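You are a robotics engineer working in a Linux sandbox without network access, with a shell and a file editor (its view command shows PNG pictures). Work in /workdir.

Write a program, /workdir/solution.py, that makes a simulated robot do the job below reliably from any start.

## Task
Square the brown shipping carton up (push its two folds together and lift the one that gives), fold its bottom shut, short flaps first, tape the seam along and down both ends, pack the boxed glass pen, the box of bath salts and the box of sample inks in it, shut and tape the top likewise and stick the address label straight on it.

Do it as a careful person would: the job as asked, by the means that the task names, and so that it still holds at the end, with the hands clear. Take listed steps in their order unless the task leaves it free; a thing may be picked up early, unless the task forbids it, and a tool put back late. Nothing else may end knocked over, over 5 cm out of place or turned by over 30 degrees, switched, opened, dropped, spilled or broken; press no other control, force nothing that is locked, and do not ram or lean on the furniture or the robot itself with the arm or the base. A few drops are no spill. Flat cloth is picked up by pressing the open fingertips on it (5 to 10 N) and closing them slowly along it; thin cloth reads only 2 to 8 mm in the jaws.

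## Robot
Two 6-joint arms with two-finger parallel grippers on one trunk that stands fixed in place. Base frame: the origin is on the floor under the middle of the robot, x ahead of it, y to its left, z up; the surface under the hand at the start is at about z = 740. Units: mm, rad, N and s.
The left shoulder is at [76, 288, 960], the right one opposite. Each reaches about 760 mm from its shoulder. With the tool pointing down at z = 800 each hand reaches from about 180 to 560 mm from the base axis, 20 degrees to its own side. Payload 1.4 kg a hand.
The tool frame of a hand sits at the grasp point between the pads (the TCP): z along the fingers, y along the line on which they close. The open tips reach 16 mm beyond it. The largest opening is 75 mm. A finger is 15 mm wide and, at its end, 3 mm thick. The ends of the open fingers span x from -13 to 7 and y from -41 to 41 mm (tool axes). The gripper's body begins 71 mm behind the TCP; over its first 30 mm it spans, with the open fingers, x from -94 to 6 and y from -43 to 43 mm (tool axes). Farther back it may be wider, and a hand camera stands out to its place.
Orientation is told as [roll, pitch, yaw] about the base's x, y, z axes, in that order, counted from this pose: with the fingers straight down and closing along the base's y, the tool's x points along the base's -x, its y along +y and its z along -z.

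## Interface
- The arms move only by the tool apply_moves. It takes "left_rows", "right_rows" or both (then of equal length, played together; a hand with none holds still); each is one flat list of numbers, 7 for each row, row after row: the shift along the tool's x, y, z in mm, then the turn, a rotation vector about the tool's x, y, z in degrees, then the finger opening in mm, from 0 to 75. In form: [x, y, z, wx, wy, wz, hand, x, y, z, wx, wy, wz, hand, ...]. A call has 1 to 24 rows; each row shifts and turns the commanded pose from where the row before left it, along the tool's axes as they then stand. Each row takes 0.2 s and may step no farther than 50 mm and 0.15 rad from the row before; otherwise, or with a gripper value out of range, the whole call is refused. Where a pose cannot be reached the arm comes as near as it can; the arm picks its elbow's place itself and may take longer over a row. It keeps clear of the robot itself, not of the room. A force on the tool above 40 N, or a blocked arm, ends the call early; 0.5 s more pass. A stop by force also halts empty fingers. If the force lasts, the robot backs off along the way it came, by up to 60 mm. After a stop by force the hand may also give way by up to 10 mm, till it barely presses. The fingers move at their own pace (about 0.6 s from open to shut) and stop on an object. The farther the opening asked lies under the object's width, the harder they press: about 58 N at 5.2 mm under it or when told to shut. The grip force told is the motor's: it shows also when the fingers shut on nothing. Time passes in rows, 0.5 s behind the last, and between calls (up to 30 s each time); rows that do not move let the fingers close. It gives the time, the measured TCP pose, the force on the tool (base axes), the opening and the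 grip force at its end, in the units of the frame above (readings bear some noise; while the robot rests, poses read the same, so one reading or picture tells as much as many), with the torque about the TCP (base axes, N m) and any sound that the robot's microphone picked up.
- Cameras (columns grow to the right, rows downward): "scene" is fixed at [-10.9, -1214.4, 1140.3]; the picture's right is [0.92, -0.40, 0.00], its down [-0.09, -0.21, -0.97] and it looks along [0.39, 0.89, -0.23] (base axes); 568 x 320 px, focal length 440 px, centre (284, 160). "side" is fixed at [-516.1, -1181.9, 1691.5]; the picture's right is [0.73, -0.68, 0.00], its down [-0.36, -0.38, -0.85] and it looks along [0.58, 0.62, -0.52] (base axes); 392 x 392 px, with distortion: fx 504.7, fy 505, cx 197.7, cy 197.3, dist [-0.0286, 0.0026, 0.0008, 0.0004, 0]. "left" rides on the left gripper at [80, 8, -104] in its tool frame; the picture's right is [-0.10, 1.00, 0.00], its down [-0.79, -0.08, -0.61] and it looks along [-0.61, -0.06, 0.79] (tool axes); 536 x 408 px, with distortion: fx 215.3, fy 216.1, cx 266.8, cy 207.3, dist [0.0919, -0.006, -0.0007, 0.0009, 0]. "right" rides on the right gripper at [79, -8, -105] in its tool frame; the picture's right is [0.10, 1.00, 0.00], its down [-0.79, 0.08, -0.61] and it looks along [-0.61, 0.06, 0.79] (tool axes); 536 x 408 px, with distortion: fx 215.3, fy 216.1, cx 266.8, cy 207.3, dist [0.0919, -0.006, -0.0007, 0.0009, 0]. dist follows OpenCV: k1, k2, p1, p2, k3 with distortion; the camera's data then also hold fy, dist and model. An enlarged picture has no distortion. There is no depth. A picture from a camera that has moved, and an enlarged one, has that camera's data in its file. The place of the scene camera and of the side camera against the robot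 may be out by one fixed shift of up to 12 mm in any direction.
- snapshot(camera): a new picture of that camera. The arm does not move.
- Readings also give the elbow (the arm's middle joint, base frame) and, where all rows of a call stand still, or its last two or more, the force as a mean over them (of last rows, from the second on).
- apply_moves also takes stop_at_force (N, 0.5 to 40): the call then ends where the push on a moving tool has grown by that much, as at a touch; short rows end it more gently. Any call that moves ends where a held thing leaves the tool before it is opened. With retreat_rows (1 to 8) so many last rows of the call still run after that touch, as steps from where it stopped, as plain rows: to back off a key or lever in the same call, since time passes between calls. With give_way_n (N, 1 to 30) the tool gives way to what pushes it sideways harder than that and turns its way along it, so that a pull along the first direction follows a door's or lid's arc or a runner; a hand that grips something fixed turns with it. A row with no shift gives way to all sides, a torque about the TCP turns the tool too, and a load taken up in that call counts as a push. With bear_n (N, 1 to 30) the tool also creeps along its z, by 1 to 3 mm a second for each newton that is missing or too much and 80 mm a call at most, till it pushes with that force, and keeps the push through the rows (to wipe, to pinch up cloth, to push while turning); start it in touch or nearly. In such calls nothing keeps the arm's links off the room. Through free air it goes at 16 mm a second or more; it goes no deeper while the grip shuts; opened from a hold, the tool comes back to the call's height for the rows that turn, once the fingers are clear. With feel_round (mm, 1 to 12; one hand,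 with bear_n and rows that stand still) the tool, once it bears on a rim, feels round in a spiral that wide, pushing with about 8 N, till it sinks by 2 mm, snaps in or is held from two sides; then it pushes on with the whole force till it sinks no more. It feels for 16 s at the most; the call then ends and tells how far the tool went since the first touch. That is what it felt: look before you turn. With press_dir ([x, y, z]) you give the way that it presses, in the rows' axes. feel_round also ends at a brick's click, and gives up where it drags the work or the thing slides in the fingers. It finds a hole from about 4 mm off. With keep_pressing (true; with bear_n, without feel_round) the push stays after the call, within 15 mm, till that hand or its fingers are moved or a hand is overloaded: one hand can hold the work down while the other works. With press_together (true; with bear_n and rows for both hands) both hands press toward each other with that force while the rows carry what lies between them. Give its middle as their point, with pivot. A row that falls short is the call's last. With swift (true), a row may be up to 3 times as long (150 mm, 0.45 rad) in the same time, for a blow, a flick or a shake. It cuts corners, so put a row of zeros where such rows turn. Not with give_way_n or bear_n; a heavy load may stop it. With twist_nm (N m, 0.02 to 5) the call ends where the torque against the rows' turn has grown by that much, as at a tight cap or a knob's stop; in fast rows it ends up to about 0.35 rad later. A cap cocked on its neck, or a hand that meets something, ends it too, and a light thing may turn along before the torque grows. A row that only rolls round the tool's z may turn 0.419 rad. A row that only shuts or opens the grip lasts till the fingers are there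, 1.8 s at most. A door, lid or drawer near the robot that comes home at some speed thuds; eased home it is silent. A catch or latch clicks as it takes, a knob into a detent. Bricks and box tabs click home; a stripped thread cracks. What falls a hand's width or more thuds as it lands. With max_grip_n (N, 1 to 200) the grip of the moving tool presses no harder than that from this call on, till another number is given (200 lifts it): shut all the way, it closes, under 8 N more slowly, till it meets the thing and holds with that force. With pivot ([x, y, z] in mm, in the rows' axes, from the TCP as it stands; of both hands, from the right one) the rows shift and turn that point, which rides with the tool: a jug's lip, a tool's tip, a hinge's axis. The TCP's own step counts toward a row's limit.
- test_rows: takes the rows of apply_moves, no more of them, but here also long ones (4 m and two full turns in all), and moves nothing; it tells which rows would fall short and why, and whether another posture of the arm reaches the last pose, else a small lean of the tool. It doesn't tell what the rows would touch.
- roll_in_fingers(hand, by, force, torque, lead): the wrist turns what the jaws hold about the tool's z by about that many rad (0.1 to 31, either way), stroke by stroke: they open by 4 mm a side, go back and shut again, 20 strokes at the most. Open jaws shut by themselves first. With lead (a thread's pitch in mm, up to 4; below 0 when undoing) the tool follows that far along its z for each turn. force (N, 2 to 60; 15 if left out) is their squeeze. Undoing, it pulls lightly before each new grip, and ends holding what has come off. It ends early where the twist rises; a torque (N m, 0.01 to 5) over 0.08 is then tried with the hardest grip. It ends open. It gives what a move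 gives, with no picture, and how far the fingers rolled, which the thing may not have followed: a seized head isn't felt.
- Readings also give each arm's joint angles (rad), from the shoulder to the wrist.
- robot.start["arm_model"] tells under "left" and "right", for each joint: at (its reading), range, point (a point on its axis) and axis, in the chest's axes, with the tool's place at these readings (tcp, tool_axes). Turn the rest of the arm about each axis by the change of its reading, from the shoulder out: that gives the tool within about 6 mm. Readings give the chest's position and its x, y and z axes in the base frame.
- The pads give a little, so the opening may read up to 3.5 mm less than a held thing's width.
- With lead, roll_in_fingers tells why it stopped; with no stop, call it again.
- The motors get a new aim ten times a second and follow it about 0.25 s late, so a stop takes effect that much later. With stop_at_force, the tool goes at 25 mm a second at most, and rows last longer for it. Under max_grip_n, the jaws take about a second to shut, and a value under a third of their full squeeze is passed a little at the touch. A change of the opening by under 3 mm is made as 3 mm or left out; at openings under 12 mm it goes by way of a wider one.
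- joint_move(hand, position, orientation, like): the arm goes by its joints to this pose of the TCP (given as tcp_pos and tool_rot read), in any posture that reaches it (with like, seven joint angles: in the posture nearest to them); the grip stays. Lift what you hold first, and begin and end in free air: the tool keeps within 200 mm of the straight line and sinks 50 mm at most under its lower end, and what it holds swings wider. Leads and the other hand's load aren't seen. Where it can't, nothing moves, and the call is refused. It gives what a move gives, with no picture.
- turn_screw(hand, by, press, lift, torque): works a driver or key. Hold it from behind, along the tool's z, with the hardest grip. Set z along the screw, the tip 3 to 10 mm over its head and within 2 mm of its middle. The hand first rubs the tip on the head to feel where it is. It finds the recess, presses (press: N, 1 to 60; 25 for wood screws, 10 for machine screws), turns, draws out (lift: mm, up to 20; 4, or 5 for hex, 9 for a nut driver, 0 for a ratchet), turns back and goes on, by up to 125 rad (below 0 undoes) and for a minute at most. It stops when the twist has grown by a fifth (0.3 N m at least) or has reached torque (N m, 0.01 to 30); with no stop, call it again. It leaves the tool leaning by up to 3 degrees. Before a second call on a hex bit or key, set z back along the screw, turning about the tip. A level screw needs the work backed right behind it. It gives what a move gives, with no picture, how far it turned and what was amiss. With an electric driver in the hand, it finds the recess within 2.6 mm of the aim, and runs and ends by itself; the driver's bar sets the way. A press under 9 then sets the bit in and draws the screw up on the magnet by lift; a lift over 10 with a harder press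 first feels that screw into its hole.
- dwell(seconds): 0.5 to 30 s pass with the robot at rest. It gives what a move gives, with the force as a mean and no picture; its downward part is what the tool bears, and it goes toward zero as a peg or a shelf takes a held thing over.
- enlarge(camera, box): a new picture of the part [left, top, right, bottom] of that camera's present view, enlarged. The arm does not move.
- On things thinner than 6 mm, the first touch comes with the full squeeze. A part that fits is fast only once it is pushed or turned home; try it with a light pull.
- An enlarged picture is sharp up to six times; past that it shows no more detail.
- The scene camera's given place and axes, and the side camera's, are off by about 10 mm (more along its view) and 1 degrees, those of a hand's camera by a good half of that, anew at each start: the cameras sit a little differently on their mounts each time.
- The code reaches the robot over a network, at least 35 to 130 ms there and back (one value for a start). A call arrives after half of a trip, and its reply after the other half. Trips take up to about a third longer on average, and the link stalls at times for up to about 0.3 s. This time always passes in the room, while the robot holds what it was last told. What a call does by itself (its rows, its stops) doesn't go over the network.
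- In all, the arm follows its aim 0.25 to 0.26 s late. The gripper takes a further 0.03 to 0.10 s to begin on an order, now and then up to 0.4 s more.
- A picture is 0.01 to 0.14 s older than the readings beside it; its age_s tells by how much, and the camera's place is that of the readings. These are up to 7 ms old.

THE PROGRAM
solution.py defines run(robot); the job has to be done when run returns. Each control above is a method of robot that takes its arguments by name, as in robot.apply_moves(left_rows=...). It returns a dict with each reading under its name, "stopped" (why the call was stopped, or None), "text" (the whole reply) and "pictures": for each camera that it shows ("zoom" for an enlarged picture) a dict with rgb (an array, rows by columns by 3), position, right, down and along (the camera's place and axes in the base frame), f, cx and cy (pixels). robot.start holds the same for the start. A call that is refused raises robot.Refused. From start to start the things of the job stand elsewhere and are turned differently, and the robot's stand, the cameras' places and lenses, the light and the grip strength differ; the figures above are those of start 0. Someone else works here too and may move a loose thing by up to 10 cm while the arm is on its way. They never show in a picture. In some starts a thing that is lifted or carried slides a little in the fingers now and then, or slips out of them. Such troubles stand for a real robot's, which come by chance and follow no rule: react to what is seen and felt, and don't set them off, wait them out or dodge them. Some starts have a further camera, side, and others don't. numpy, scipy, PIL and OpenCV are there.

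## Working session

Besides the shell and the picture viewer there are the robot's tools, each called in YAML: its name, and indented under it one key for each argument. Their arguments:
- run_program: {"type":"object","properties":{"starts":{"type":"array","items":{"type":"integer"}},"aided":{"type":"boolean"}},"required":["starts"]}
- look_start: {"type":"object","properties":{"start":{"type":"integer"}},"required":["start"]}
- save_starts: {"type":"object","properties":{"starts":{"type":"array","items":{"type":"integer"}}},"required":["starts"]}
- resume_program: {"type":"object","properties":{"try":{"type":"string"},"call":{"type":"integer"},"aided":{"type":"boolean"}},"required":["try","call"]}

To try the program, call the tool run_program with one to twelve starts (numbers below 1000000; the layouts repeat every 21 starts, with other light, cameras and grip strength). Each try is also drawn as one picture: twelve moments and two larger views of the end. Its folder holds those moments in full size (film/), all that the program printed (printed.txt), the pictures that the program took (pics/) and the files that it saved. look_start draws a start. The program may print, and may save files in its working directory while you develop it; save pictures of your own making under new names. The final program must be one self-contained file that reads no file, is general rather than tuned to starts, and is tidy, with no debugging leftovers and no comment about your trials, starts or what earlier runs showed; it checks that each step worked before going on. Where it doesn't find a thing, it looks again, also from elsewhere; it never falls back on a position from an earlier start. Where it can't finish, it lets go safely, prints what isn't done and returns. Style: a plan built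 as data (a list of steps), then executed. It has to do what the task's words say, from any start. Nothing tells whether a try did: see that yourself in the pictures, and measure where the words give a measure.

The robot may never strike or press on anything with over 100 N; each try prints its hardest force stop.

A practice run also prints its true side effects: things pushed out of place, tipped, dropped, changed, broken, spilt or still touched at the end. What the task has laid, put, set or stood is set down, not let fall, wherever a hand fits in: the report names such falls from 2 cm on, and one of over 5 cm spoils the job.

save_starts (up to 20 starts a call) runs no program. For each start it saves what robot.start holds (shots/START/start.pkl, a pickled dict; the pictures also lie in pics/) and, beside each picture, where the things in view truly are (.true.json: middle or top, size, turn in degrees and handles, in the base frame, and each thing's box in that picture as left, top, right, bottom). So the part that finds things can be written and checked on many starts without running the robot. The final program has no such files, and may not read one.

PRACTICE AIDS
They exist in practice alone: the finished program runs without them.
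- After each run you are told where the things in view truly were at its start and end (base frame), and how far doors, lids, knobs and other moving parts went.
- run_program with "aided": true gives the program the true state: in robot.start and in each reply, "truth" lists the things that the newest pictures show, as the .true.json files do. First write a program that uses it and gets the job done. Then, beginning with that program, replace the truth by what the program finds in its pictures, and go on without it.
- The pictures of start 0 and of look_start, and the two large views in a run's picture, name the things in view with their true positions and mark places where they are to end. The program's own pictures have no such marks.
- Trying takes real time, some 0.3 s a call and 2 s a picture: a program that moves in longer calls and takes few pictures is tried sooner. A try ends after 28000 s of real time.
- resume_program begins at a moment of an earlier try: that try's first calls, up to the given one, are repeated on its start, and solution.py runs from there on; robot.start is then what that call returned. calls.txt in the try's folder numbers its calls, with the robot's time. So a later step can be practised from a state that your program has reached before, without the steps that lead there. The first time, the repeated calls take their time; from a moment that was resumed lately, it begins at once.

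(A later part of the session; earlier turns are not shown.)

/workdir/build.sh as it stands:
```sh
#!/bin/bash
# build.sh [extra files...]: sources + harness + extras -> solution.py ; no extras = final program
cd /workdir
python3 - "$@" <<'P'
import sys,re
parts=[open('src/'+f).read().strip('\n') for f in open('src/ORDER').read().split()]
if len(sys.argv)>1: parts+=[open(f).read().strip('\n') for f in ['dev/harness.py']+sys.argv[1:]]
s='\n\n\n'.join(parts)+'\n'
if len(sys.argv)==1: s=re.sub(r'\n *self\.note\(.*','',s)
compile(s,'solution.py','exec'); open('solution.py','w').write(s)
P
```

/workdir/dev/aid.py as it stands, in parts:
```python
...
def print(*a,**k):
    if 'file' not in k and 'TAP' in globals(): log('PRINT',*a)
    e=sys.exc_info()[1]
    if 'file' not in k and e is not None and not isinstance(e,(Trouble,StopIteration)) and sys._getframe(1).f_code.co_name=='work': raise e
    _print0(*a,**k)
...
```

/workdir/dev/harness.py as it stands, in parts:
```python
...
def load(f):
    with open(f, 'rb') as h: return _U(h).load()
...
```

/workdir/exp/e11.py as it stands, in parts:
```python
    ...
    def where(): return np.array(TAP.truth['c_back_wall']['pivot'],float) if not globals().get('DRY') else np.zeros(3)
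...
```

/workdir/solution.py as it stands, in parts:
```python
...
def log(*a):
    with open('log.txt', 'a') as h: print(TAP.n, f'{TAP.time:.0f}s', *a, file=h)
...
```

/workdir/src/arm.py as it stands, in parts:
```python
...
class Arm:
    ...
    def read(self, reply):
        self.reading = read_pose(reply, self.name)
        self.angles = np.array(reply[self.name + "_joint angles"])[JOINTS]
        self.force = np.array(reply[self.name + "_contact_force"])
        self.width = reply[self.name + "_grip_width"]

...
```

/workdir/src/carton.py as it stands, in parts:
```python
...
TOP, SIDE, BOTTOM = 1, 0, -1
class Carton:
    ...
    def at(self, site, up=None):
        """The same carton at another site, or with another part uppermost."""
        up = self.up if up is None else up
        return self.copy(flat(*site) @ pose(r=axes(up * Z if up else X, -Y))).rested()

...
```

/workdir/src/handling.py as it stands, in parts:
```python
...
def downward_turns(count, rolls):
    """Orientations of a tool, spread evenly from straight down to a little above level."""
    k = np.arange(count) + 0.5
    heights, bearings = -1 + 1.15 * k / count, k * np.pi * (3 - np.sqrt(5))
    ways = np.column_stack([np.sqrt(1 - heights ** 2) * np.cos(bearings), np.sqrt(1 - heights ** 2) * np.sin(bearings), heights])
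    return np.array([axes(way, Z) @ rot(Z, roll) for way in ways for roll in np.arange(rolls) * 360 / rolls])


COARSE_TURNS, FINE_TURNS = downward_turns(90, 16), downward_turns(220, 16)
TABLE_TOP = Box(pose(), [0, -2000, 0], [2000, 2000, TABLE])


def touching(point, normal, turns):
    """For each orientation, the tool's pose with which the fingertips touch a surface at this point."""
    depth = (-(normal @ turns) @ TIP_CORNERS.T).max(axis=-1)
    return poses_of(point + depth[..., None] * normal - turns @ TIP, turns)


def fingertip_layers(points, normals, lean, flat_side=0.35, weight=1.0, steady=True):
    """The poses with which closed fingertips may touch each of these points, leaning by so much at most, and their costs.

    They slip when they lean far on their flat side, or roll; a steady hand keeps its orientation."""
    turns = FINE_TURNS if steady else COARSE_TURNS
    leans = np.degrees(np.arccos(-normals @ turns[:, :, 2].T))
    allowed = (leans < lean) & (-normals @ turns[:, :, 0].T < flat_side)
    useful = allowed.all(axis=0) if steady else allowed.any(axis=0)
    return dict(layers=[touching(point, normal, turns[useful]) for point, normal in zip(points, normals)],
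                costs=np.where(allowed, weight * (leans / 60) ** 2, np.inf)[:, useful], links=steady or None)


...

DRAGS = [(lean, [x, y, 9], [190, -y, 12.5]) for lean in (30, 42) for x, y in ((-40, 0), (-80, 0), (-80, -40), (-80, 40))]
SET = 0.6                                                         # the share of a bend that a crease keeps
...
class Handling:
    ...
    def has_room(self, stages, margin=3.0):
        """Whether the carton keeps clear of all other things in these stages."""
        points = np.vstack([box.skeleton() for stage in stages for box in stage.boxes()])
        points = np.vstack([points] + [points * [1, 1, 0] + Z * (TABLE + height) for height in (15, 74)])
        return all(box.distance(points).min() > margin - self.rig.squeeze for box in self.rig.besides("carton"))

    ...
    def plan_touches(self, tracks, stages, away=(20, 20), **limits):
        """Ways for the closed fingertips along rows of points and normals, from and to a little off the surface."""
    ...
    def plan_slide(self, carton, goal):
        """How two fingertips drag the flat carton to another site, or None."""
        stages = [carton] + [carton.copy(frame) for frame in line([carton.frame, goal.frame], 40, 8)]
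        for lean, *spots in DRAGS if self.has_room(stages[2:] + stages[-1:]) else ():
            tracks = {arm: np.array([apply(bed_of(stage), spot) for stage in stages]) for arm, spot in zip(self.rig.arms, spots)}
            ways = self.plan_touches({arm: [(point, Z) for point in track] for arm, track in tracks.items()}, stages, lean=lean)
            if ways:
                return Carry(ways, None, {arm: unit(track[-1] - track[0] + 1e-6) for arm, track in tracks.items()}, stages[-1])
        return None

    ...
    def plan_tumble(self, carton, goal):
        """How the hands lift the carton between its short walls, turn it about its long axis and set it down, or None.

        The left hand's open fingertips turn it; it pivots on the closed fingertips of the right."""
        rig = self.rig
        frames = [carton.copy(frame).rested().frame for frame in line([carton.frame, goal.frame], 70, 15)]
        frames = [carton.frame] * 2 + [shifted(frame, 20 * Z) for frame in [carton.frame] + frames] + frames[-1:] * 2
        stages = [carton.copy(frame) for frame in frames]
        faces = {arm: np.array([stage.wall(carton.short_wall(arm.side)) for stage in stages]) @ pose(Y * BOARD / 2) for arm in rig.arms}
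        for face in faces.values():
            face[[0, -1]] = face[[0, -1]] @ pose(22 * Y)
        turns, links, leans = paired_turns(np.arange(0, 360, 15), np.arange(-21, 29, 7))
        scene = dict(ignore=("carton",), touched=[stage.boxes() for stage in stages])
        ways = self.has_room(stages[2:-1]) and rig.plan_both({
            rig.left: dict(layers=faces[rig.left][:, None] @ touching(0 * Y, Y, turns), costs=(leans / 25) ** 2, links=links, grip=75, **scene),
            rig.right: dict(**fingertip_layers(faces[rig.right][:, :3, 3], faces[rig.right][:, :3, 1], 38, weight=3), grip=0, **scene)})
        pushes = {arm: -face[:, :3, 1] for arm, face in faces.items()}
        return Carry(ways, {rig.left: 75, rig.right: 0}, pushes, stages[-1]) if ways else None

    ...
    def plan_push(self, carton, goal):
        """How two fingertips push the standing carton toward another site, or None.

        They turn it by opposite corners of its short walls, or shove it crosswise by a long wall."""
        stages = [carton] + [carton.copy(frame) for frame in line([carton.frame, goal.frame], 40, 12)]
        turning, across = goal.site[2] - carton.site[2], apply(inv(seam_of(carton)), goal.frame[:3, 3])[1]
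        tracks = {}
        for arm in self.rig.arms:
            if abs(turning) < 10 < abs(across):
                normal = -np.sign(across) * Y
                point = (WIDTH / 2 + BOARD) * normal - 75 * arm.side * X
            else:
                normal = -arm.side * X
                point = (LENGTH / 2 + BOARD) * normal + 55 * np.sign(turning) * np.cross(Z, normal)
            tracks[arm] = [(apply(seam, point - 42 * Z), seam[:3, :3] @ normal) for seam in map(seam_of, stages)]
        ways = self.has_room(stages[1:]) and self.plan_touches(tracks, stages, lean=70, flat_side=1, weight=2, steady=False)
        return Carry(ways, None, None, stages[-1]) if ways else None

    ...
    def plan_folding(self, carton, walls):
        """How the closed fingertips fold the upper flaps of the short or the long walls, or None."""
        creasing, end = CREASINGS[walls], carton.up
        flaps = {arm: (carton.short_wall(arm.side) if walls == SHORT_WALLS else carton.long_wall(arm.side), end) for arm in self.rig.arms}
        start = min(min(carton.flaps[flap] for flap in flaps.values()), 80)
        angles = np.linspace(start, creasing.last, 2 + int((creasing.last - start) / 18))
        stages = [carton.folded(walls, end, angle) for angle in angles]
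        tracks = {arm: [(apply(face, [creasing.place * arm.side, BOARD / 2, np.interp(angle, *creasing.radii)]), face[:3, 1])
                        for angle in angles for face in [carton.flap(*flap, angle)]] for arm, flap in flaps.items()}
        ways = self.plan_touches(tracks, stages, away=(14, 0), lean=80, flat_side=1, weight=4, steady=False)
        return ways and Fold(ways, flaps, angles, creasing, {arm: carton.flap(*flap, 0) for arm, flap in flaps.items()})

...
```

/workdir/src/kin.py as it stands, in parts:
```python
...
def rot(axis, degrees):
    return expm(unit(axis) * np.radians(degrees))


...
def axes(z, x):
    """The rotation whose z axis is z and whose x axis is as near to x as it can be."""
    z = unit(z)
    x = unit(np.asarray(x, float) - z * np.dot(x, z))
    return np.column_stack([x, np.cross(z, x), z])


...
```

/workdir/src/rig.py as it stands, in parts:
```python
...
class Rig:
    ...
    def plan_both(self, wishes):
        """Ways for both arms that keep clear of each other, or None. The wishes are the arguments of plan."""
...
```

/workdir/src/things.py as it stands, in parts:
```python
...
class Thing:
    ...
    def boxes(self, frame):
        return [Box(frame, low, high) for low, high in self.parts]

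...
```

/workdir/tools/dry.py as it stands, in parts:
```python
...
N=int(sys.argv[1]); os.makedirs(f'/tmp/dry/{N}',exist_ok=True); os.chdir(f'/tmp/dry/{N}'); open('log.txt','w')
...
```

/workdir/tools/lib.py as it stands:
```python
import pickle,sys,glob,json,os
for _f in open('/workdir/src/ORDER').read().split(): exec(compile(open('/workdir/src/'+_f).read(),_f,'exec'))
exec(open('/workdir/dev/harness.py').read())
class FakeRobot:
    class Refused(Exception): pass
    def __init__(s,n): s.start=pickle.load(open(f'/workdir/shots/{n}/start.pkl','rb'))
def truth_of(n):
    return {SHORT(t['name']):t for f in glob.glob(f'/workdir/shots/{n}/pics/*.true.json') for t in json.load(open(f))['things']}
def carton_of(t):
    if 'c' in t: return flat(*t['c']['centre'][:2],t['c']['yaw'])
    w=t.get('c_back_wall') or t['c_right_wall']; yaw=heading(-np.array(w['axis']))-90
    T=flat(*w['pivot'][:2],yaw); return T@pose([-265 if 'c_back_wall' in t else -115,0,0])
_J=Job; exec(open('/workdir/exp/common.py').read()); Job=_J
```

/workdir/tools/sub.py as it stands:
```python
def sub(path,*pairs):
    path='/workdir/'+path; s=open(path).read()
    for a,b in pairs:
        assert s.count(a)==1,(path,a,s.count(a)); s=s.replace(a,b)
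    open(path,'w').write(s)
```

```bash
cd /workdir && grep -v arrived runs/073*/log.txt | cut -d' ' -f3- | cut -c1-200
```

```text
trial 12 -1 | l n [-0.19, 0.01] up [-0.7, 0.71, -0.12] slip 0.6 rise 12.4 | r n [-0.19, -0.32] up [0.49, -0.85, -0.21] slip 1.2 rise 14.0 corner 91
trial 12 1 | l n [-0.09, 0.01] up [-0.49, -0.87, -0.06] slip 0.9 rise 10.3 | r n [0.06, 0.4] up [-0.74, 0.64, -0.21] slip 1.0 rise 15.1 corner 87
trial 8 -1 no plan
trial 17 -1 | l n [0.0, 0.0] up [-0.25, -0.97, -0.04] slip 0.6 rise 7.6 | r n [-0.02, -0.44] up [0.61, -0.73, -0.3] slip 0.5 rise 14.8 corner 86
trial 22 -1 | l n [0.0, 0.0] up [-0.26, -0.97, -0.04] slip 1.0 rise 6.5 | r n [0.12, -0.53] up [0.8, -0.48, -0.37] slip 15.2 rise 0.9 corner 89
trial 28 -1 | l n [0.0, 0.01] up [-0.26, -0.97, -0.04] slip 1.1 rise 6.1 | r n [0.22, -0.54] up [0.76, -0.46, -0.46] slip 5.4 rise 9.9 corner 86
trial 34 -1 | l n [-0.01, 0.01] up [-0.26, -0.97, -0.04] slip 0.2 rise 7.2 | r n [0.36, -0.47] up [0.65, -0.53, -0.54] slip 15.8 rise 1.0 corner 89
trial 17 1 | l n [-0.01, 0.0] up [-0.25, -0.97, -0.05] slip 0.1 rise 6.7 | r n [0.03, 0.44] up [-0.61, 0.74, -0.29] slip 0.3 rise 16.8 corner 85
trial 14 1 | l n [-0.01, 0.0] up [-0.27, -0.96, -0.04] slip 1.3 rise 7.7 | r n [0.01, 0.41] up [-0.74, 0.64, -0.23] slip 0.7 rise 17.4 corner 85
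trial 14 -1 no plan
trial 14 -1 | l n [0.01, 0.01] up [-0.27, -0.96, -0.07] slip 1.9 rise 6.9 | r n [-0.1, -0.4] up [0.46, -0.85, -0.24] slip 0.6 rise 12.9 corner 84
trial 22 1 | l n [0.01, 0.0] up [-0.27, -0.96, -0.07] slip 1.2 rise 7.5 | r n [0.22, 0.46] up [-0.15, 0.92, -0.37] slip 7.9 rise 8.6 corner 86
trial 22 1 | l n [0.03, 0.01] up [-0.5, -0.86, -0.08] slip 6.2 rise 4.8 | r n [-0.07, 0.45] up [-0.55, 0.77, -0.32] slip 41.8 rise 62.5 corner 64
```

```bash
cd /workdir
python3 - <<'E'
exec(open('/workdir/tools/sub.py').read())
sub('src/handling.py',
('''COARSE_TURNS, FINE_TURNS = downward_turns(90, 16), downward_turns(220, 16)
''','''COARSE_TURNS, FINE_TURNS = downward_turns(90, 16), downward_turns(220, 16)
STEEPEST = 13                                                     # fingertips that point down farther slide on an upright wall
LEVEL_TURNS = np.array([axes(rot(Z, swing) @ rot(X, -pitch) @ Y, Z) @ rot(Z, roll)
                        for pitch in (8, STEEPEST) for swing in range(-44, 17, 4) for roll in range(0, 360, 20)])
'''),
('''def fingertip_layers(points, normals, lean, flat_side=0.35, weight=1.0, steady=True):
    """The poses with which closed fingertips may touch each of these points, leaning by so much at most, and their costs.

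    They slip when they lean far on their flat side, or roll; a steady hand keeps its orientation."""
    turns = FINE_TURNS if steady else COARSE_TURNS
    leans = np.degrees(np.arccos(-normals @ turns[:, :, 2].T))
    allowed = (leans < lean) & (-normals @ turns[:, :, 0].T < flat_side)
''','''def fingertip_layers(points, normals, lean, weight=1.0, turns=COARSE_TURNS, steady=False):
    """The poses with which closed fingertips may touch each of these points, leaning by so much at most, and their costs.

    A steady hand keeps its orientation."""
    leans = np.degrees(np.arccos(-normals @ turns[:, :, 2].T))
    allowed = leans < lean
'''),
('for lean in (30, 42) for x, y','for lean in (30, 40) for x, y'),
('''            ways = self.plan_touches({arm: [(point, Z) for point in track] for arm, track in tracks.items()}, stages, lean=lean)
''','''            touches = {arm: [(point, Z) for point in track] for arm, track in tracks.items()}
            ways = self.plan_touches(touches, stages, lean=lean, turns=FINE_TURNS, steady=True)
'''),
('''        scene = dict(ignore=("carton",), touched=[stage.boxes() for stage in stages])
        ways = self.has_room(stages[2:-1]) and rig.plan_both({
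            rig.left: dict(layers=faces[rig.left][:, None] @ touching(0 * Y, Y, turns), costs=(leans / 25) ** 2, links=links, grip=75, **scene),
            rig.right: dict(**fingertip_layers(faces[rig.right][:, :3, 3], faces[rig.right][:, :3, 1], 38, weight=3), grip=0, **scene)})
''','''        drives = faces[rig.left][:, None] @ touching(0 * Y, Y, turns)
        costs = np.where(-drives[..., 2, 2] <= np.sin(np.radians(STEEPEST)), (leans / 25) ** 2, np.inf)
        pivots = fingertip_layers(faces[rig.right][:, :3, 3], faces[rig.right][:, :3, 1], 36, 3, LEVEL_TURNS, steady=True)
        scene = dict(ignore=("carton",), touched=[stage.boxes() for stage in stages])
        ways = self.has_room(stages[2:-1]) and rig.plan_both({rig.left: dict(layers=drives, costs=costs, links=links, grip=75, **scene),
                                                              rig.right: dict(**pivots, grip=0, **scene)})
'''),
('lean=70, flat_side=1, weight=2, steady=False)','lean=70, weight=2)'),
('lean=80, flat_side=1, weight=4, steady=False)','lean=80, weight=4)'),
)
E
cat > /tmp/a.py <<'E'
exec(open('/workdir/tools/lib.py').read())
import time
job=load(glob.glob('/workdir/runs/062_start3/ck_0167*')[0])['job']; rig=job.rig; rig.squeeze=0.; L,R=rig.arms; c0=job.hands.carton; L.grip=R.grip=0
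rig.obstacles={}
for yaw in (-5,3):
  print('yaw',yaw)
  for y in (-110,-140,-170,-200,-230):
    out=[]
    for x in (340,370,400,430,460,490):
        t=time.time(); p=job.hands.plan_tumble(c0.at([x,y,yaw],SIDE),c0.at([x,y,yaw],BOTTOM))
        out.append('  --  ' if not p else '%3.0f/%2.0f'%(np.degrees(np.arccos(p.ways[R].poses[1][:3,2]@p.pushes[R][1])),sum(w.cost for w in p.ways.values())))
    print(y,*out,'%.1fs'%(time.time()-t))
E
python3 /tmp/a.py
```

```text
yaw -5
-110  13/33  11/31  11/33  29/33  29/30  29/27 0.5s
-140  15/28  15/24  15/27  15/29  33/29  33/26 0.3s
-170  22/26  18/22  18/23  18/25  18/27  33/25 0.3s
-200  29/26  25/22  22/22  22/24  22/26  18/26 0.6s
-230  33/27  29/25  29/24  25/24  25/27  22/27 0.3s
yaw 3
-110   --    15/36  15/33  15/29  33/27  33/24 0.6s
-140   --    22/37  22/32  22/29  18/29  33/28 0.3s
-170   --    25/37  25/31  25/29  25/30  22/30 0.6s
-200   --    33/35  29/31  29/30  29/31  25/32 0.5s
-230  33/63  33/44  33/35  33/34  33/33  29/34 0.2s
```

```bash
cd /workdir && cat tools/dr.sh tools/dry.py | cut -c1-220; echo "RESUME='062_start3/ck_0167*'" > exp/r.py; ./build.sh dev/aid.py exp/r.py; cat tools/lg.sh
```

```text
#!/bin/bash
# dr.sh N... : dry runs, two at a time, short report
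cd /workdir
printf "%s\n" "$@" | xargs -P 2 -I{} sh -c 'timeout 550 python3 tools/dry.py {} why > /tmp/dry_{}.txt 2>&1'
for n in "$@"; do echo "[$n] $(grep -o "sites .*" /tmp/dry/$n/log.txt)"; uniq /tmp/dry_$n.txt | tail -${T:-5} | cut -c1-170; done
"""dry run of solution.py (dev build) on an ideal robot with stubbed sight: python3 tools/dry.py START [why]"""
import sys,pickle,os,glob,time,json
os.environ['OMP_NUM_THREADS']=os.environ['OPENBLAS_NUM_THREADS']='1'
import numpy as np
N=int(sys.argv[1]); os.makedirs(f'/tmp/dry/{N}',exist_ok=True); os.chdir(f'/tmp/dry/{N}'); open('log.txt','w')
exec(compile(open('/workdir/solution.py').read(),'solution.py','exec'))
RESUME=max(f for f in glob.glob('/workdir/runs/*/ck_*_s3.pkl') if int(f.split('_start')[1].split('/')[0])%21==N)[14:]; STOP_AFTER=int(os.environ.get('STOP',99))
SWEPT=[]
class Dry:
    class Refused(Exception): pass
    def __init__(s,n): s.start=pickle.load(open(f'/workdir/shots/0/start.pkl','rb')); s.start.pop('truth',None); s.t=0
    def reply(s):
        r=dict(stopped=None,text='heard: rip, snap',time=s.t)
        for a in JOB.rig.arms:
            m=a.goal-a.offset(a.goal,a.errors); m=m-a.sag(m); T=a.motors.forward(m); j=np.zeros(7); j[JOINTS]=m
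            r.update({a.name+'_tcp_pos':T[:3,3],a.name+'_tool_rot':Rotation.from_matrix(T[:3,:3]@DOWN.T).as_euler('xyz'),a.name+'_joint angles':j,a.name+'_contact_force':np.zeros(3),a.name+'_torque':np.zeros(3),a.name+'_
            c,rad=a.balls(a.goal); low=c[0,:,2]-rad<TABLE+70; SWEPT.append((getattr(JOB,'next',0),a.name,c[0][low],rad[low]))
        return r
    def apply_moves(s,**k): s.t+=.5+.2*len(k.get('left_rows') or k.get('right_rows'))/7; return s.reply()
    def joint_move(s,**k): return s.reply()
    def dwell(s,seconds): s.t+=seconds; return s.reply()
    def snapshot(s,camera): return dict(stopped=None,text='',pictures={camera:s.start['pictures'][camera]})
TAKING=[]
@wrap_method(Carrying,'take')
def _(real,self,arm,thing,grasp):
    TAKING[:]=[thing]; log('  take',arm.name,thing.name,thing.frame[:2,3],round(heading(thing.frame[:,0])),'tool z',(thing.frame@grasp)[:3,2].round(2).tolist())
    try: real(self,arm,thing,grasp)
    finally: TAKING.clear()
@wrap_method(Carrying,'set_down')
def _(real,self,arm,frame): log('  put',frame[:2,3],round(heading(frame[:,0]))); real(self,arm,frame)
@wrap_method(Rig,'watch')
def _(real,self,arm,points,*a):
    p=real(self,arm,points,*a); s=p.shows(points).mean()
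    if s<.95: log('  poor view',arm.name,round(s,2),a)
    return p
_rig_of=begin
def begin(robot,name):
    job=_rig_of(robot,name)
    for a in job.rig.arms: a.calibrate(a.errors)
    return job
RNG=np.random.default_rng(N)
def _measure(self,guesses,flaps=()):
    for arm in self.rig.arms: self.rig.watch(arm,guesses[0].corners(),(290,400),(40,75))
    c=guesses[0]; c=c.at(c.site+RNG.normal(0,[4,4,1.5])); log('  seen',brief(c)); return c
Sight.measure=_measure; Sight.relook=lambda s,a,t:True; Sight.grasp_of=lambda s,a,t:None; Sight.inside=lambda *a:True
_taped=Sight.taped; Sight.taped=lambda s,c:(_taped(s,c),True)[1]
found_near=lambda th,ps,f,r:f
record=lambda *a,**k:None
if len(sys.argv)>2: WHY[0]=True
DRY=True; t0=time.time(); d=Dry(N); run(d); print(N,'dry: robot s',round(d.t),'cpu s',round(time.time()-t0)); pickle.dump((SWEPT,JOB.sites),open('swept.pkl','wb'))
#!/bin/bash
# lg.sh RUNGLOB FROMSTEP [lines]: log lines from a step on
for d in /workdir/runs/$1; do echo "== $(basename $d)"; sed -n "/STEP $2 /,\$p" $d/log.txt | grep -v "CHECKP\|end True" | sed 's/\[0,0,0,0\]/-/g; s/  */ /g; s/up-\?0.00/u0/' | uniq -f2 | cut -c1-${W:-170} | head -${3:-40}; done
```

```bash
cd /workdir && sed -i "s#exec(compile(open('/workdir/solution.py').read()#exec(compile(open('/tmp/dry_solution.py').read()#" tools/dry.py && cat > tools/dr.sh <<'E'
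#!/bin/bash
# dr.sh N... : dry runs of the current sources, P at a time, short report
cd /workdir
OUT=/tmp/dry_solution.py ./build.sh dev/aid.py
printf "%s\n" "$@" | xargs -P ${P:-2} -I{} sh -c 'timeout 900 python3 tools/dry.py {} why > /tmp/dry_{}.txt 2>&1'
for n in "$@"; do echo "[$n] $(grep -o "sites .*" /tmp/dry/$n/log.txt | tr -d ' ')"; uniq /tmp/dry_$n.txt | tail -${T:-5} | cut -c1-170; done
E
sed -i "s#open('solution.py','w').write(s)#open(__import__('os').environ.get('OUT','solution.py'),'w').write(s)#" build.sh
P=1 nohup tools/dr.sh 11 4 6 2 8 9 12 > /tmp/dr_all.txt 2>&1 &
sleep 3
```

```text
(no output)
```

resume_program:
  try: "062_start3"
  call: 167
  aided: true

```text
start 3: the program ran to its end; ended at 494 s after 87 calls; force stops 0; side effects: none; picture: runs/074_start3/film.png
truly, at the start (base frame, mm): boxed glass pen middle [348.0, 189.0, 756.0], turned -84.0 degrees; brown shipping carton inside top [477.0, -71.0, 818.0], turned -98.0 degrees; box of bath salts middle [451.0, 241.0, 760.0], turned 109.0 degrees; box of sample inks middle [539.0, 208.0, 762.0], turned 90.0 degrees; address label middle [657.0, 123.0, 815.0], turned -100.0 degrees; brown shipping carton back bottom flap middle [414.0, -214.0, 751.0], turned to 0.0 degrees (shut 90.0, open 0.0); brown shipping carton front bottom flap middle [433.0, -65.0, 742.0], turned to 0.0 degrees (shut 90.0, open 0.0); brown shipping carton left bottom flap middle [442.0, -26.0, 748.0], turned to 0.0 degrees (shut 90.0, open 0.0); brown shipping carton back wall middle [507.0, -226.0, 751.0], turned to 178.0 degrees (shut 90.0, open 0.0); brown shipping carton left wall middle [531.0, -38.0, 748.0], turned to 2.0 degrees (shut 90.0, open 0.0); brown shipping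 carton back top flap middle [600.0, -238.0, 751.0], turned to 0.0 degrees (shut 90.0, open 0.0); brown shipping carton front top flap middle [619.0, -90.0, 742.0], turned to 0.0 degrees (shut 90.0, open 0.0); brown shipping carton left top flap middle [621.0, -49.0, 748.0], turned to 0.0 degrees (shut 90.0, open 0.0); label feeder middle [682.0, 119.0, 777.0], turned -100.0 degrees
truly, at the end (base frame, mm): brown shipping carton middle [375.0, -220.0, 871.0], turned -48.0 degrees; boxed glass pen middle [355.0, 424.0, 756.0], turned 90.0 degrees; brown shipping carton inside top [432.0, -169.0, 921.0], turned -48.0 degrees; box of bath salts middle [451.0, 241.0, 760.0], turned 109.0 degrees; box of sample inks middle [539.0, 208.0, 762.0], turned 90.0 degrees; address label middle [657.0, 123.0, 815.0], turned -100.0 degrees; brown shipping carton front bottom flap middle [374.0, -221.0, 965.0], turned to -1.5 degrees (shut 90.0, open 0.0); brown shipping carton left bottom flap middle [379.0, -109.0, 924.0], turned to 88.4 degrees (shut 90.0, open 0.0); brown shipping carton left wall middle [353.0, -81.0, 871.0], turned to 90.6 degrees (shut 90.0, open 0.0); brown shipping carton right bottom flap middle [483.0, -227.0, 922.0], turned to 91.4 degrees (shut 90.0, open 0.0); brown shipping carton back bottom flap middle [489.0, -115.0, 965.0], turned to -1.5 degrees (shut 90.0, open 0.0); brown shipping carton right wall middle [509.0, -255.0, 871.0], turned to 90.6 degrees (shut 90.0, open 0.0); brown shipping carton back wall middle [488.0, -116.0, 871.0], turned to 89.4 degrees (shut 90.0, open 0.0); brown shipping carton left top flap middle [353.0, -81.0, 782.0], turned to 0.0 degrees (shut 90.0, open 0.0); brown shipping carton front top flap middle [375.0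, -220.0, 778.0], turned to 0.4 degrees (shut 90.0, open 0.0); brown shipping carton right top flap middle [509.0, -255.0, 782.0], turned to 0.1 degrees (shut 90.0, open 0.0)
truly, parts that move: brown shipping carton back bottom flap turns from 90 (shut) to 0 (open) degrees: 0 at the start, -2.8 to 0 on the way, -1.5 at the end; brown shipping carton front bottom flap turns from 90 (shut) to 0 (open) degrees: 0 at the start, -1.9 to 0 on the way, -1.5 at the end; brown shipping carton left bottom flap turns from 90 (shut) to 0 (open) degrees: 0 at the start, 0 to 145.9 on the way, 88.4 at the end; brown shipping carton back wall turns from 90 (shut) to 0 (open) degrees: 178 at the start, 87.4 to 178 on the way, 89.4 at the end; brown shipping carton left wall turns from 90 (shut) to 0 (open) degrees: 2 at the start, 2 to 92.6 on the way, 90.6 at the end; brown shipping carton back top flap turns from 90 (shut) to 0 (open) degrees: 0 at the start, 0 to 1.3 on the way, 0.9 at the end; brown shipping carton front top flap turns from 90 (shut) to 0 (open) degrees: 0 at the start, 0 to 0.4 on the way, 0.4 at the end; brown shipping carton left top flap turns from 90 (shut) to 0 (open) degrees: 0 at the start, 0 to 0 on the way, 0 at the end
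f.slanted(end))
  File "solution.py", line 2665, in arrange
    plan = (np.abs(carton.site - site) < np.multiply([20, 20, 7], 1 + attempt / 2)).all() and planner(carton)
                                                                                              ~~~~~~~^^^^^^^^
  File "solution.py", line 2542, in plan_closing
    return self.plan_taping(carton) and self.hands.plan_folding(carton.folded(SHORT_WALLS, carton.up, 90), LONG_WALLS)
           ~~~~~~~~~~~~~~~~^^^^^^^^
  File "solution.py", line 2535, in plan_taping
    strip = self.taping.plan(shut(carton), grasp)
  File "solution.py", line 2194, in plan
    brace = rig.plan(rig.left, **fingertip_layers(points, np.tile(Z, (5, 1)), 52, flat_side=1), **scene,
                                 ~~~~~~~~~~~~~~~~^^^^^^^^^^^^^^^^^^^^^^^^^^^^^^^^^^^^^^^^^^^^^
TypeError: fingertip_layers() got an unexpected keyword argument 'flat_side'
```

```bash
cd /workdir; tools/lg.sh '074*' 9 90; cat /tmp/dr_all.txt
```

```text
== 074_start3
167 0s STEP 9 stand the carton bottom up
173 363s . arrived l[-0.9 -0.3 -0.7] r[-2.2 1.4 -2.6] | [415.7, -203.3, -4.5] u0 c92.6 - -
177 367s . clamped l[-5.2 -4.7 3. ] r[3.7 1.1 1. ] | [415.3, -203.5, -3.1] u0 c90.3 - -
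179 376s . carried l[-1.1 -1.1 7.1] r[-0.6 5.1 9.8] | [428.1, -168.4, 3.4] up-1.00 c88.3 - [0,0,1,0]
184 387s seen [429.3, -170.0, 3.7] up-1.00 c87.7 [-1,1,1,0] [0,1,1,0] cpu1
184 387s true [428.5, -169.1, 4.2] up-1.00 c88.3 - [0,0,1,0] 
184 387s STEP 10 fold the short flaps of the bottom
190 402s . arrived l[-1.1 -0.2 0.5] r[-0.3 -0. 1.5] | [428.4, -169.2, 4.2] up-1.00 c88.3 - [0,0,1,0]
232 451s . folded 148.0 l[0.7 0.6 0.3] r[-0.5 -1.4 -1.6] | [430.0, -170.9, 3.9] up-1.00 c87.7 [-2,151,-2,146] [0,0,1,0]
241 465s seen [428.6, -170.0, 3.6] up-1.00 c87.6 [0,97,-1,96] [0,-1,2,1] cpu1
241 465s true [429.9, -171.6, 4.0] up-1.00 c87.4 [-2,97,-2,96] [0,0,1,0] 
241 465s STEP 11 fold the long flaps of the bottom
245 478s . arrived l[ 0.4 0.6 -0.3] r[-0.6 -0.5 0.4] | [430.0, -171.6, 3.9] up-1.00 c87.4 [-2,97,-2,96] [0,0,1,0]
249 485s . pushed l[-0.8 -1.3 0.3] r[-1.3 -0.3 -0.8] | [432.1, -168.1, 42.3] up-1.00 c90.7 [-2,91,-2,88] [0,0,1,0]
254 494s seen [431.0, -165.8, 41.2] up-1.00 c91.4 [-1,97,-2,95] [0,2,2,1] cpu1
254 494s true [432.1, -168.2, 42.3] up-1.00 c90.6 [-2,91,-2,88] [0,0,1,0] 
254 494s PRINT fold the long flaps of the bottom: fingertip_layers() got an unexpected keyword argument 'flat_side'
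254 494s PRINT f.slanted(end))
 File "solution.py", line 2665, in arrange
 plan = (np.abs(carton.site - site) < np.multiply([20, 20, 7], 1 + attempt / 2)).all() and planner(carton)
 ~~~~~~~^^^^^^^^
 File "solution.py", line 2542, in plan_closing
 return self.plan_taping(carton) and self.hands.plan_folding(carton.folded(SHORT_WALLS, carton.up, 90), LONG_WALLS)
 ~~~~~~~~~~~~~~~~^^^^^^^^
 File "solution.py", line 2535, in plan_taping
 strip = self.taping.plan(shut(carton), grasp)
 File "solution.py", line 2194, in plan
 brace = rig.plan(rig.left, **fingertip_layers(points, np.tile(Z, (5, 1)), 52, flat_side=1), **scene,
 ~~~~~~~~~~~~~~~~^^^^^^^^^^^^^^^^^^^^^^^^^^^^^^^^^^^^^^^^^^^^^
TypeError: fingertip_layers() got an unexpected keyword argument 'flat_side'

[11] 
  File "solution.py", line 2535, in plan_taping
  File "solution.py", line 2194, in plan
TypeError: fingertip_layers() got an unexpected keyword argument 'flat_side'

11 dry: robot s 0 cpu s 0
[4] 
  File "solution.py", line 2535, in plan_taping
  File "solution.py", line 2194, in plan
TypeError: fingertip_layers() got an unexpected keyword argument 'flat_side'

4 dry: robot s 0 cpu s 0
[6] 
  File "solution.py", line 2535, in plan_taping
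  File "solution.py", line 2194, in plan
TypeError: fingertip_layers() got an unexpected keyword argument 'flat_side'

6 dry: robot s 0 cpu s 0
[2] 
  File "solution.py", line 2535, in plan_taping
  File "solution.py", line 2194, in plan
TypeError: fingertip_layers() got an unexpected keyword argument 'flat_side'

2 dry: robot s 0 cpu s 0
[8] 
  File "solution.py", line 2535, in plan_taping
  File "solution.py", line 2194, in plan
TypeError: fingertip_layers() got an unexpected keyword argument 'flat_side'

8 dry: robot s 0 cpu s 0
[9] 
  File "solution.py", line 2535, in plan_taping
  File "solution.py", line 2194, in plan
TypeError: fingertip_layers() got an unexpected keyword argument 'flat_side'

9 dry: robot s 0 cpu s 0
[12] 
  File "solution.py", line 2535, in plan_taping
  File "solution.py", line 2194, in plan
TypeError: fingertip_layers() got an unexpected keyword argument 'flat_side'

12 dry: robot s 0 cpu s 0
```

```bash
cd /workdir && cat src/taping.py src/label.py; grep -n "fingertip_layers\|plan_touches" src/*.py | cut -c1-200
```

```text
# ----------------------------------------------------------------------------------------------------------------------
# Taping a seam
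# ----------------------------------------------------------------------------------------------------------------------

ROLLER, ROLLER_RADIUS = np.array([142, -49.5, 0]), 12.0
WALL_REACH, TAIL = LENGTH / 2 + BOARD + ROLLER_RADIUS, 44.0
Strip = namedtuple("Strip", "seam grasp start hold brace slopes")


def gun_at(seam, along_it, above, slope):
    """The gun's frame with its roller's axle at a place by the seam and its handle raised by a slope in degrees."""
    turned = seam[:3, :3] @ axes(-Y, X) @ rot(Z, -slope)
    return pose(apply(seam, [along_it, 0, above]) - turned @ ROLLER, turned)


def blade_reach(slope):
    """Where along the seam the roller is when the gun leans on the left wall with its blade."""
    return -LENGTH / 2 - BOARD - max(ROLLER_RADIUS, 25.5 * np.sin(np.radians(slope)) - 10 * np.cos(np.radians(slope)))


STATIONS = [(WALL_REACH + 30, -TAIL), (WALL_REACH, -TAIL), (WALL_REACH, 0), (100, 12), (50, 12),
            (0, 12), (-50, 12), (-100, 12), (-WALL_REACH, 0), (-WALL_REACH, -TAIL), (blade_reach(50), -TAIL)]


class Taping:
    """The right hand draws the gun up the right wall, along the seam and down the left wall; the left holds the carton."""

    def __init__(self, rig, hands):
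        self.rig, self.hands = rig, hands

    def plan(self, shut, grasp):
        """How to tape this carton with the gun in this grasp, or None."""
        rig, seam = self.rig, seam_of(shut)
        scene = dict(ignore=("carton", "table"), touched=[shut.boxes()] * 5)
        slopes = np.arange(0, 91, 10)
        layers = [[gun_at(seam, *station, slope) @ grasp for slope in slopes] for station in STATIONS]
        costs, best = np.zeros((len(STATIONS), len(slopes))), None
        costs[:3, :-1] = costs[3, :-3] = costs[10, slopes != 50] = np.inf
        for finish in slopes[2:5]:
            costs[7:10] = np.where(slopes == finish, 0, np.inf)
            gun = rig.plan(rig.right, layers, costs, np.abs(slopes[:, None] - slopes) <= 30, ignore=("carton", "arm"), grip=22)
            if gun is None:
                continue
            for spot in ([-40, 0, 0], [-50, 30, 0], [-50, 62, 0]):
                points = apply(seam, spot) + np.outer([25, 0, 0, 0, 0], Z)
                brace = rig.plan(rig.left, **fingertip_layers(points, np.tile(Z, (5, 1)), 52, flat_side=1), **scene,
                                 others=gun.qs[[7, 7, 8, 9, 10]], grip=0, thrust=-15 * Z)
                if brace and (best is None or gun.cost + brace.cost + spot[1] / 10 < best[0]):
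                    best = gun.cost + brace.cost + spot[1] / 10, gun, brace
        if best is None:
            return None
        _, gun, brace = best
        turns, links, leans = paired_turns([0, 180], np.arange(-56, 57, 8))
        faces = np.array([seam @ pose([-55, 0, above], axes(-Y, X)) for above in (60, 30, 0, 0)])
        hold = rig.plan(rig.left, faces[:, None] @ touching(0 * Y, Y, turns), ((np.abs(leans) - 40) / 25) ** 2, links, **scene,
                        others=gun.qs[[0, 0, 2, 4]], grip=75, thrust=-15 * Z)
        return hold and Strip(seam, grasp, gun.qs[0], hold, brace, slopes[gun.picks])

    def roll(self, seam, grasp, keys, **options):
        """Takes the roller through places, each with the gun's slope and its push along the seam and upward.

        Gives where the roller has got to, by the seam."""
        arm, at = self.rig.right, apply(inv(grasp), ROLLER)
        self.rig.straight({arm: [gun_at(seam, *key[:3]) @ grasp for key in keys]},
                          {arm: [seam[:3, :3] @ [key[3], 0, key[4]] for key in keys]}, at=at, **{"step": 8, **options})
        self.note("roller", keys[-1], apply(inv(seam) @ arm.tool, at))
        return apply(inv(seam) @ arm.tool, at)

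    def stick(self, roll, along_it, above, slope):
        """Presses the roller on a wall until tape is heard to come off the roll. Gives the push that it took."""
        for push in -np.sign(along_it) * np.array([5, 6.5, 8]):
            self.rig.heard = ""
            roll([(along_it, above, slope, push, 0), (along_it, above - 8 * np.sign(push), slope, push, 0)], rows=4)
            if "rip" in self.rig.heard:
                return push
        raise Trouble("the tape does not stick")

    def tape(self, strip, shut):
        rig, (seam, grasp, _, hold, brace, slopes) = self.rig, strip
        left, right, lengthwise = rig.left, rig.right, seam[:3, 0]
        roll = partial(self.roll, seam, grasp)
        self.hands.expect(shut, bent=[(wall, shut.up) for wall in LONG_WALLS])
        self.hands.go_to({left: hold}, {left: 75})
        rig.straight({left: [hold.poses[1], blend(hold.poses[1], hold.poses[2], 0.5), hold.poses[2]]}, {left: np.outer([-2, -8, -14], Z)}, rows=4)
        self.hands.place_carton(shut)
        rig.fingers({left: 44})

        roll([(WALL_REACH + 8, -TAIL - 8, 90, 0, 0)])
        rig.settle(right, at=apply(inv(grasp), ROLLER))
        rig.straight({left: hold.poses[2]}, {left: -15 * Z + 2.5 * lengthwise}, rows=2)
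        roll([(WALL_REACH, -TAIL - 8, 90, 0, 0)], rows=3)
        push = self.stick(roll, WALL_REACH, -TAIL - 8, 90)
        roll([(WALL_REACH, -10, 90, push, 0)], step=5)
        for above in (-4, 0, 4, 8, 12):
            if roll([(WALL_REACH, above, 90, push, 0)], rows=2)[0] < WALL_REACH - 11:
                break
        on_top = [(*station, slope, 0, -6) for station, slope in zip(STATIONS[3:8], slopes[3:8])]
        roll(on_top[:2], rows=4)
        rig.straight({left: hold.poses[[2, 0]]}, rows=3)
        rig.park(left)
        roll(on_top[2:])

        slope = slopes[9]
        self.hands.go_to({left: brace})
        rig.straight({left: brace.poses[[1, 1]]}, {left: [0 * Z, -15 * Z - 2 * lengthwise]}, rows=4)
        self.note("braced")
        for along_it in (-110, -116, -121, -126, -131, -136):
            if roll([(along_it, 12, slope, 0, -4.5)], rows=2)[2] < 2:
                break
        push = self.stick(roll, -WALL_REACH, -8, slope)
        roll([(-WALL_REACH, -TAIL - 4, slope, push, 0)], step=5)
        rig.heard = ""
        for slope in (46, 52, 58):
            roll([(blade_reach(slope), -TAIL - 4, slope, 3, 0)], degrees=3)
            if "snap" in rig.heard:
                break
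        roll([(blade_reach(slope) - 8, -TAIL - 4, slope, 0, 0)], rows=3)
        rig.straight({left: brace.poses[[1, 0]]}, rows=3)
        rig.park(left)
        for off in (40, 80, 130):
            if "snap" not in rig.heard:
                roll([(-WALL_REACH - off, -TAIL - 4, 72, 0, 0)], degrees=4)
        rig.straight({right: shifted(right.target, 70 * Z - 25 * lengthwise)})
# ----------------------------------------------------------------------------------------------------------------------
# The label
# ----------------------------------------------------------------------------------------------------------------------

LABEL_LENGTH, PINCHED = 114.0, 14.0
LABEL_SPOT = pose([-8, -18, 0])                                   # in the frame of the seam
Pinch = namedtuple("Pinch", "swing side")
PINCHES = [Pinch(swing, side) for swing in (-15, 0, -28, 15, -40, 28) for side in (-1, 1)]
Sticking = namedtuple("Sticking", "take lay pin dab")


def pinching(label, pinch, pitch, raised=0.0):
    """The tool's pose with the label's near end between the fingertips, raised about its far end by so many degrees."""
    tip = LABEL_LENGTH / 2 * X - (LABEL_LENGTH - PINCHED) * rot(Y, raised)[:, 0]
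    return label @ pose(tip, rot(Y, pitch) @ rot(Z, pinch.swing) @ axes(X, pinch.side * Y)) @ pose(-TIP)


class Labelling:
    """The left hand takes the label and lays it on the carton, the right one pins it, and the left one dabs it down."""

    def __init__(self, rig, hands):
        self.rig, self.hands = rig, hands

    def plan_taking(self, label, pinch):
        ways = [[at @ pose(-35 * Z), at, pinching(label, pinch, pitch, 25), shifted(at, 70 * Z - 20 * label[:3, 0])]
                for pitch in (0, 10, 20, 30) for at in [pinching(label, pinch, pitch)]]
        return self.rig.choose(self.rig.left, ways, np.array([0, 1, 3, 12]), grip=14, room=2, ignore=("label", "arm"))

    def plan_dabbing(self, carton, spot):
        turns, links, leans = paired_turns([0, 180], np.arange(-56, 57, 8))
        faces = np.array([spot @ pose([x, 0, above], axes(-Y, X)) for x, above in ((50, 20), (50, 0), (-50, 0))])
        return self.rig.plan(self.rig.left, faces[:, None] @ touching(0 * Y, Y, turns), ((np.abs(leans) - 30) / 25) ** 2,
                             links, grip=56, ignore=("carton", "arm"), touched=[carton.boxes()] * 3)

    def plan(self, carton, label):
        """The ways of both hands for sticking this label on the carton, or None."""
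        rig, walls, spot, best = self.rig, carton.boxes(), seam_of(carton) @ LABEL_SPOT, None
        points = apply(spot, [[44, 0, 25], [44, 0, 0], [5, 0, 0], [5, 0, 25]])
        dab = self.plan_dabbing(carton, spot)
        for pinch in PINCHES if dab else ():
            take = self.plan_taking(label, pinch)
            ways = [[shifted(pinching(spot, pinch, pitch, 50), 25 * Z)] + [pinching(spot, pinch, pitch, raised) for raised in (45, 30, 17, 6)]
                    + [pinching(spot, pinch, pitch, 6) @ pose(-40 * Z)] for pitch in (28, 34, 40)]
            lay = take and rig.choose(rig.left, ways, np.array([0, 1, 4]), grip=8, ignore=("carton", "arm"), touched=[walls] * 6, room=2)
            with rig.left.supposing(grip=8):
                pin = lay and rig.plan(rig.right, **fingertip_layers(points, np.tile(Z, (4, 1)), 55, flat_side=1), grip=0, thrust=-5 * Z,
                                       ignore=("carton",), touched=[walls] * 4, others=lay.qs[[4] * 4])
            cost = pin and take.cost + lay.cost + pin.cost + abs(pinch.swing) / 8
            if pin and (best is None or cost < best[0]):
                best = cost, Sticking(take, lay, pin, dab)

    def take(self, way):
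        rig, left = self.rig, self.rig.left
        self.hands.go_to({left: way}, {left: 14})
        rig.straight({left: way.poses[1]}, step=8)
        rig.settle(left, within=1.2)
        rig.fingers({left: 0})
        rig.straight({left: way.poses[2:]}, step=8)
        self.note("label taken")

    def press(self, arm, at, force):
        """Comes down on a place from just above it, and presses."""
        self.rig.straight({arm: [shifted(at, 10 * Z), at, at]}, {arm: np.outer([0, 0, -force], Z)}, rows=2)

    def lift(self, arm):
        self.rig.straight({arm: [arm.target, shifted(arm.target, 10 * Z)]}, rows=2)

    def lay(self, lay, pin):
        rig, (left, right) = self.rig, self.rig.arms
        with left.supposing(held=np.array([[0, 0, z, 42] for z in (45, 80)])):
            self.hands.go_to({left: lay})
        rig.straight({left: lay.poses[1]}, step=8)
        rig.settle(left, within=1.2)
        rig.straight({left: lay.poses[2:5]}, step=6)
        self.note("laid")
        self.hands.go_to({right: pin})
        self.press(right, pin.poses[1], 5)
        self.lift(right)
        self.press(right, pin.poses[2], 5)
        self.note("pinned")
        rig.fingers({left: 8})
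        rig.straight({left: lay.poses[5]}, step=4)
        self.lift(right)
        rig.straight({right: pin.poses[3]})
        rig.park(right)

    def dab(self, way):
        """Presses the label on with the left fingertips, place by place."""
        left = self.rig.left
        for opening in (16, 56):
            self.hands.go_to({left: way}, {left: opening})
            for share in np.linspace(0, 1, 6):
                self.press(left, blend(way.poses[1], way.poses[2], share), 7)
                self.lift(left)
            self.note("dabbed")
src/handling.py:27:def fingertip_layers(points, normals, lean, weight=1.0, turns=COARSE_TURNS, steady=False):
src/handling.py:132:    def plan_touches(self, tracks, stages, away=(20, 20), **limits):
src/handling.py:138:            wishes[arm] = dict(**fingertip_layers(points, normals, **limits), grip=0, ignore=("carton", "table"), room=4, touched=touched)
src/handling.py:147:            ways = self.plan_touches(touches, stages, lean=lean, turns=FINE_TURNS, steady=True)
src/handling.py:207:        pivots = fingertip_layers(faces[rig.right][:, :3, 3], faces[rig.right][:, :3, 1], 36, 3, LEVEL_TURNS, steady=True)
src/handling.py:241:        ways = self.has_room(stages[1:]) and self.plan_touches(tracks, stages, lean=70, weight=2)
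src/handling.py:263:        ways = self.plan_touches(tracks, stages, away=(14, 0), lean=80, weight=4)
src/label.py:46:                pin = lay and rig.plan(rig.right, **fingertip_layers(points, np.tile(Z, (4, 1)), 55, flat_side=1), grip=0, thrust=-5 * Z,
src/taping.py:46:                brace = rig.plan(rig.left, **fingertip_layers(points, np.tile(Z, (5, 1)), 52, flat_side=1), **scene,
```

```bash
cd /workdir && python3 - <<'E'
exec(open('/workdir/tools/sub.py').read())
sub('src/handling.py',
('weight=1.0, turns=COARSE_TURNS, steady=False):','weight=1.0, turns=FINE_TURNS, steady=True):'),
('''            touches = {arm: [(point, Z) for point in track] for arm, track in tracks.items()}
            ways = self.plan_touches(touches, stages, lean=lean, turns=FINE_TURNS, steady=True)
''','''            ways = self.plan_touches({arm: [(point, Z) for point in track] for arm, track in tracks.items()}, stages, lean=lean)
'''),
('36, 3, LEVEL_TURNS, steady=True)','36, 3, LEVEL_TURNS)'),
('lean=70, weight=2)','lean=70, weight=2, turns=COARSE_TURNS, steady=False)'),
('lean=80, weight=4)','lean=80, weight=4, turns=COARSE_TURNS, steady=False)'))
sub('src/label.py',(', 55, flat_side=1)',', 55)'))
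sub('src/taping.py',(', 52, flat_side=1)',', 52)'))
E
ls runs/074*/ck*; echo "RESUME='074*/ck_0241*'" > exp/r.py; ./build.sh dev/aid.py exp/r.py; P=1 nohup tools/dr.sh 11 4 6 2 8 9 12 > /tmp/dr_all.txt 2>&1 &
sleep 2
```

```text
runs/074_start3/ck_0184_s10.pkl
runs/074_start3/ck_0241_s11.pkl
```

resume_program:
  try: "074_start3"
  call: 241
  aided: true

```text
start 3: the program ran to its end; ended at 1469 s after 673 calls; force stops 0; side effects: none; picture: runs/075_start3/film.png
truly, at the start (base frame, mm): boxed glass pen middle [348.0, 189.0, 756.0], turned -84.0 degrees; brown shipping carton inside top [477.0, -71.0, 818.0], turned -98.0 degrees; box of bath salts middle [451.0, 241.0, 760.0], turned 109.0 degrees; box of sample inks middle [539.0, 208.0, 762.0], turned 90.0 degrees; address label middle [657.0, 123.0, 815.0], turned -100.0 degrees; brown shipping carton back bottom flap middle [414.0, -214.0, 751.0], turned to 0.0 degrees (shut 90.0, open 0.0); brown shipping carton front bottom flap middle [433.0, -65.0, 742.0], turned to 0.0 degrees (shut 90.0, open 0.0); brown shipping carton left bottom flap middle [442.0, -26.0, 748.0], turned to 0.0 degrees (shut 90.0, open 0.0); brown shipping carton back wall middle [507.0, -226.0, 751.0], turned to 178.0 degrees (shut 90.0, open 0.0); brown shipping carton left wall middle [531.0, -38.0, 748.0], turned to 2.0 degrees (shut 90.0, open 0.0); brown shipping carton back top flap middle [600.0, -238.0, 751.0], turned to 0.0 degrees (shut 90.0, open 0.0); brown shipping carton front top flap middle [619.0, -90.0, 742.0], turned to 0.0 degrees (shut 90.0, open 0.0); brown shipping carton left top flap middle [621.0, -49.0, 748.0], turned to 0.0 degrees (shut 90.0, open 0.0); label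 feeder middle [682.0, 119.0, 777.0], turned -100.0 degrees
truly, at the end (base frame, mm): brown shipping carton middle [507.0, -107.0, 797.0], turned -54.0 degrees; boxed glass pen middle [485.0, -129.0, 764.0], turned -54.0 degrees; box of bath salts middle [434.0, -168.0, 767.0], turned 126.0 degrees; box of sample inks middle [433.0, -166.0, 810.0], turned 36.0 degrees; address label middle [428.0, -155.0, 855.0], turned -142.0 degrees; brown shipping carton back top flap middle [414.0, -175.0, 853.0], turned to 90.3 degrees (shut 90.0, open 0.0); brown shipping carton back wall middle [383.0, -198.0, 797.0], turned to 89.9 degrees (shut 90.0, open 0.0); brown shipping carton right top flap middle [492.0, -216.0, 849.0], turned to 90.0 degrees (shut 90.0, open 0.0); brown shipping carton right wall middle [514.0, -247.0, 797.0], turned to 90.1 degrees (shut 90.0, open 0.0); brown shipping carton left top flap middle [398.0, -89.0, 849.0], turned to 90.1 degrees (shut 90.0, open 0.0); brown shipping carton front top flap middle [477.0, -130.0, 853.0], turned to 90.2 degrees (shut 90.0, open 0.0); brown shipping carton back bottom flap middle [414.0, -175.0, 742.0], turned to 90.0 degrees (shut 90.0, open 0.0); red tape gun middle [495.0, -537.0, 769.0], turned -1.0 degrees; brown shipping carton right bottom flap middle [492.0, -216.0, 745.0], turned to 89.7 degrees (shut 90.0, open 0.0); brown shipping carton left wall middle [376.0, -59.0, 797.0], turned to 90.1 degrees (shut 90.0, open 0.0); brown shipping carton front bottom flap middle [477.0, -130.0, 742.0], turned to 90.0 degrees (shut 90.0, open 0.0)
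truly, parts that move: brown shipping carton back bottom flap turns from 90 (shut) to 0 (open) degrees: 0 at the start, -2.8 to 90.3 on the way, 90 at the end; brown shipping carton front bottom flap turns from 90 (shut) to 0 (open) degrees: 0 at the start, -1.9 to 90.4 on the way, 90 at the end; brown shipping carton left bottom flap turns from 90 (shut) to 0 (open) degrees: 0 at the start, 0 to 145.9 on the way, 89.7 at the end; brown shipping carton back wall turns from 90 (shut) to 0 (open) degrees: 178 at the start, 87.4 to 178 on the way, 89.9 at the end; brown shipping carton left wall turns from 90 (shut) to 0 (open) degrees: 2 at the start, 2 to 92.6 on the way, 90.1 at the end; brown shipping carton back top flap turns from 90 (shut) to 0 (open) degrees: 0 at the start, 0 to 90.3 on the way, 90.3 at the end; brown shipping carton front top flap turns from 90 (shut) to 0 (open) degrees: 0 at the start, -1.7 to 90.3 on the way, 90.2 at the end; brown shipping carton left top flap turns from 90 (shut) to 0 (open) degrees: 0 at the start, 0 to 149.1 on the way, 90.1 at the end
Done.
```

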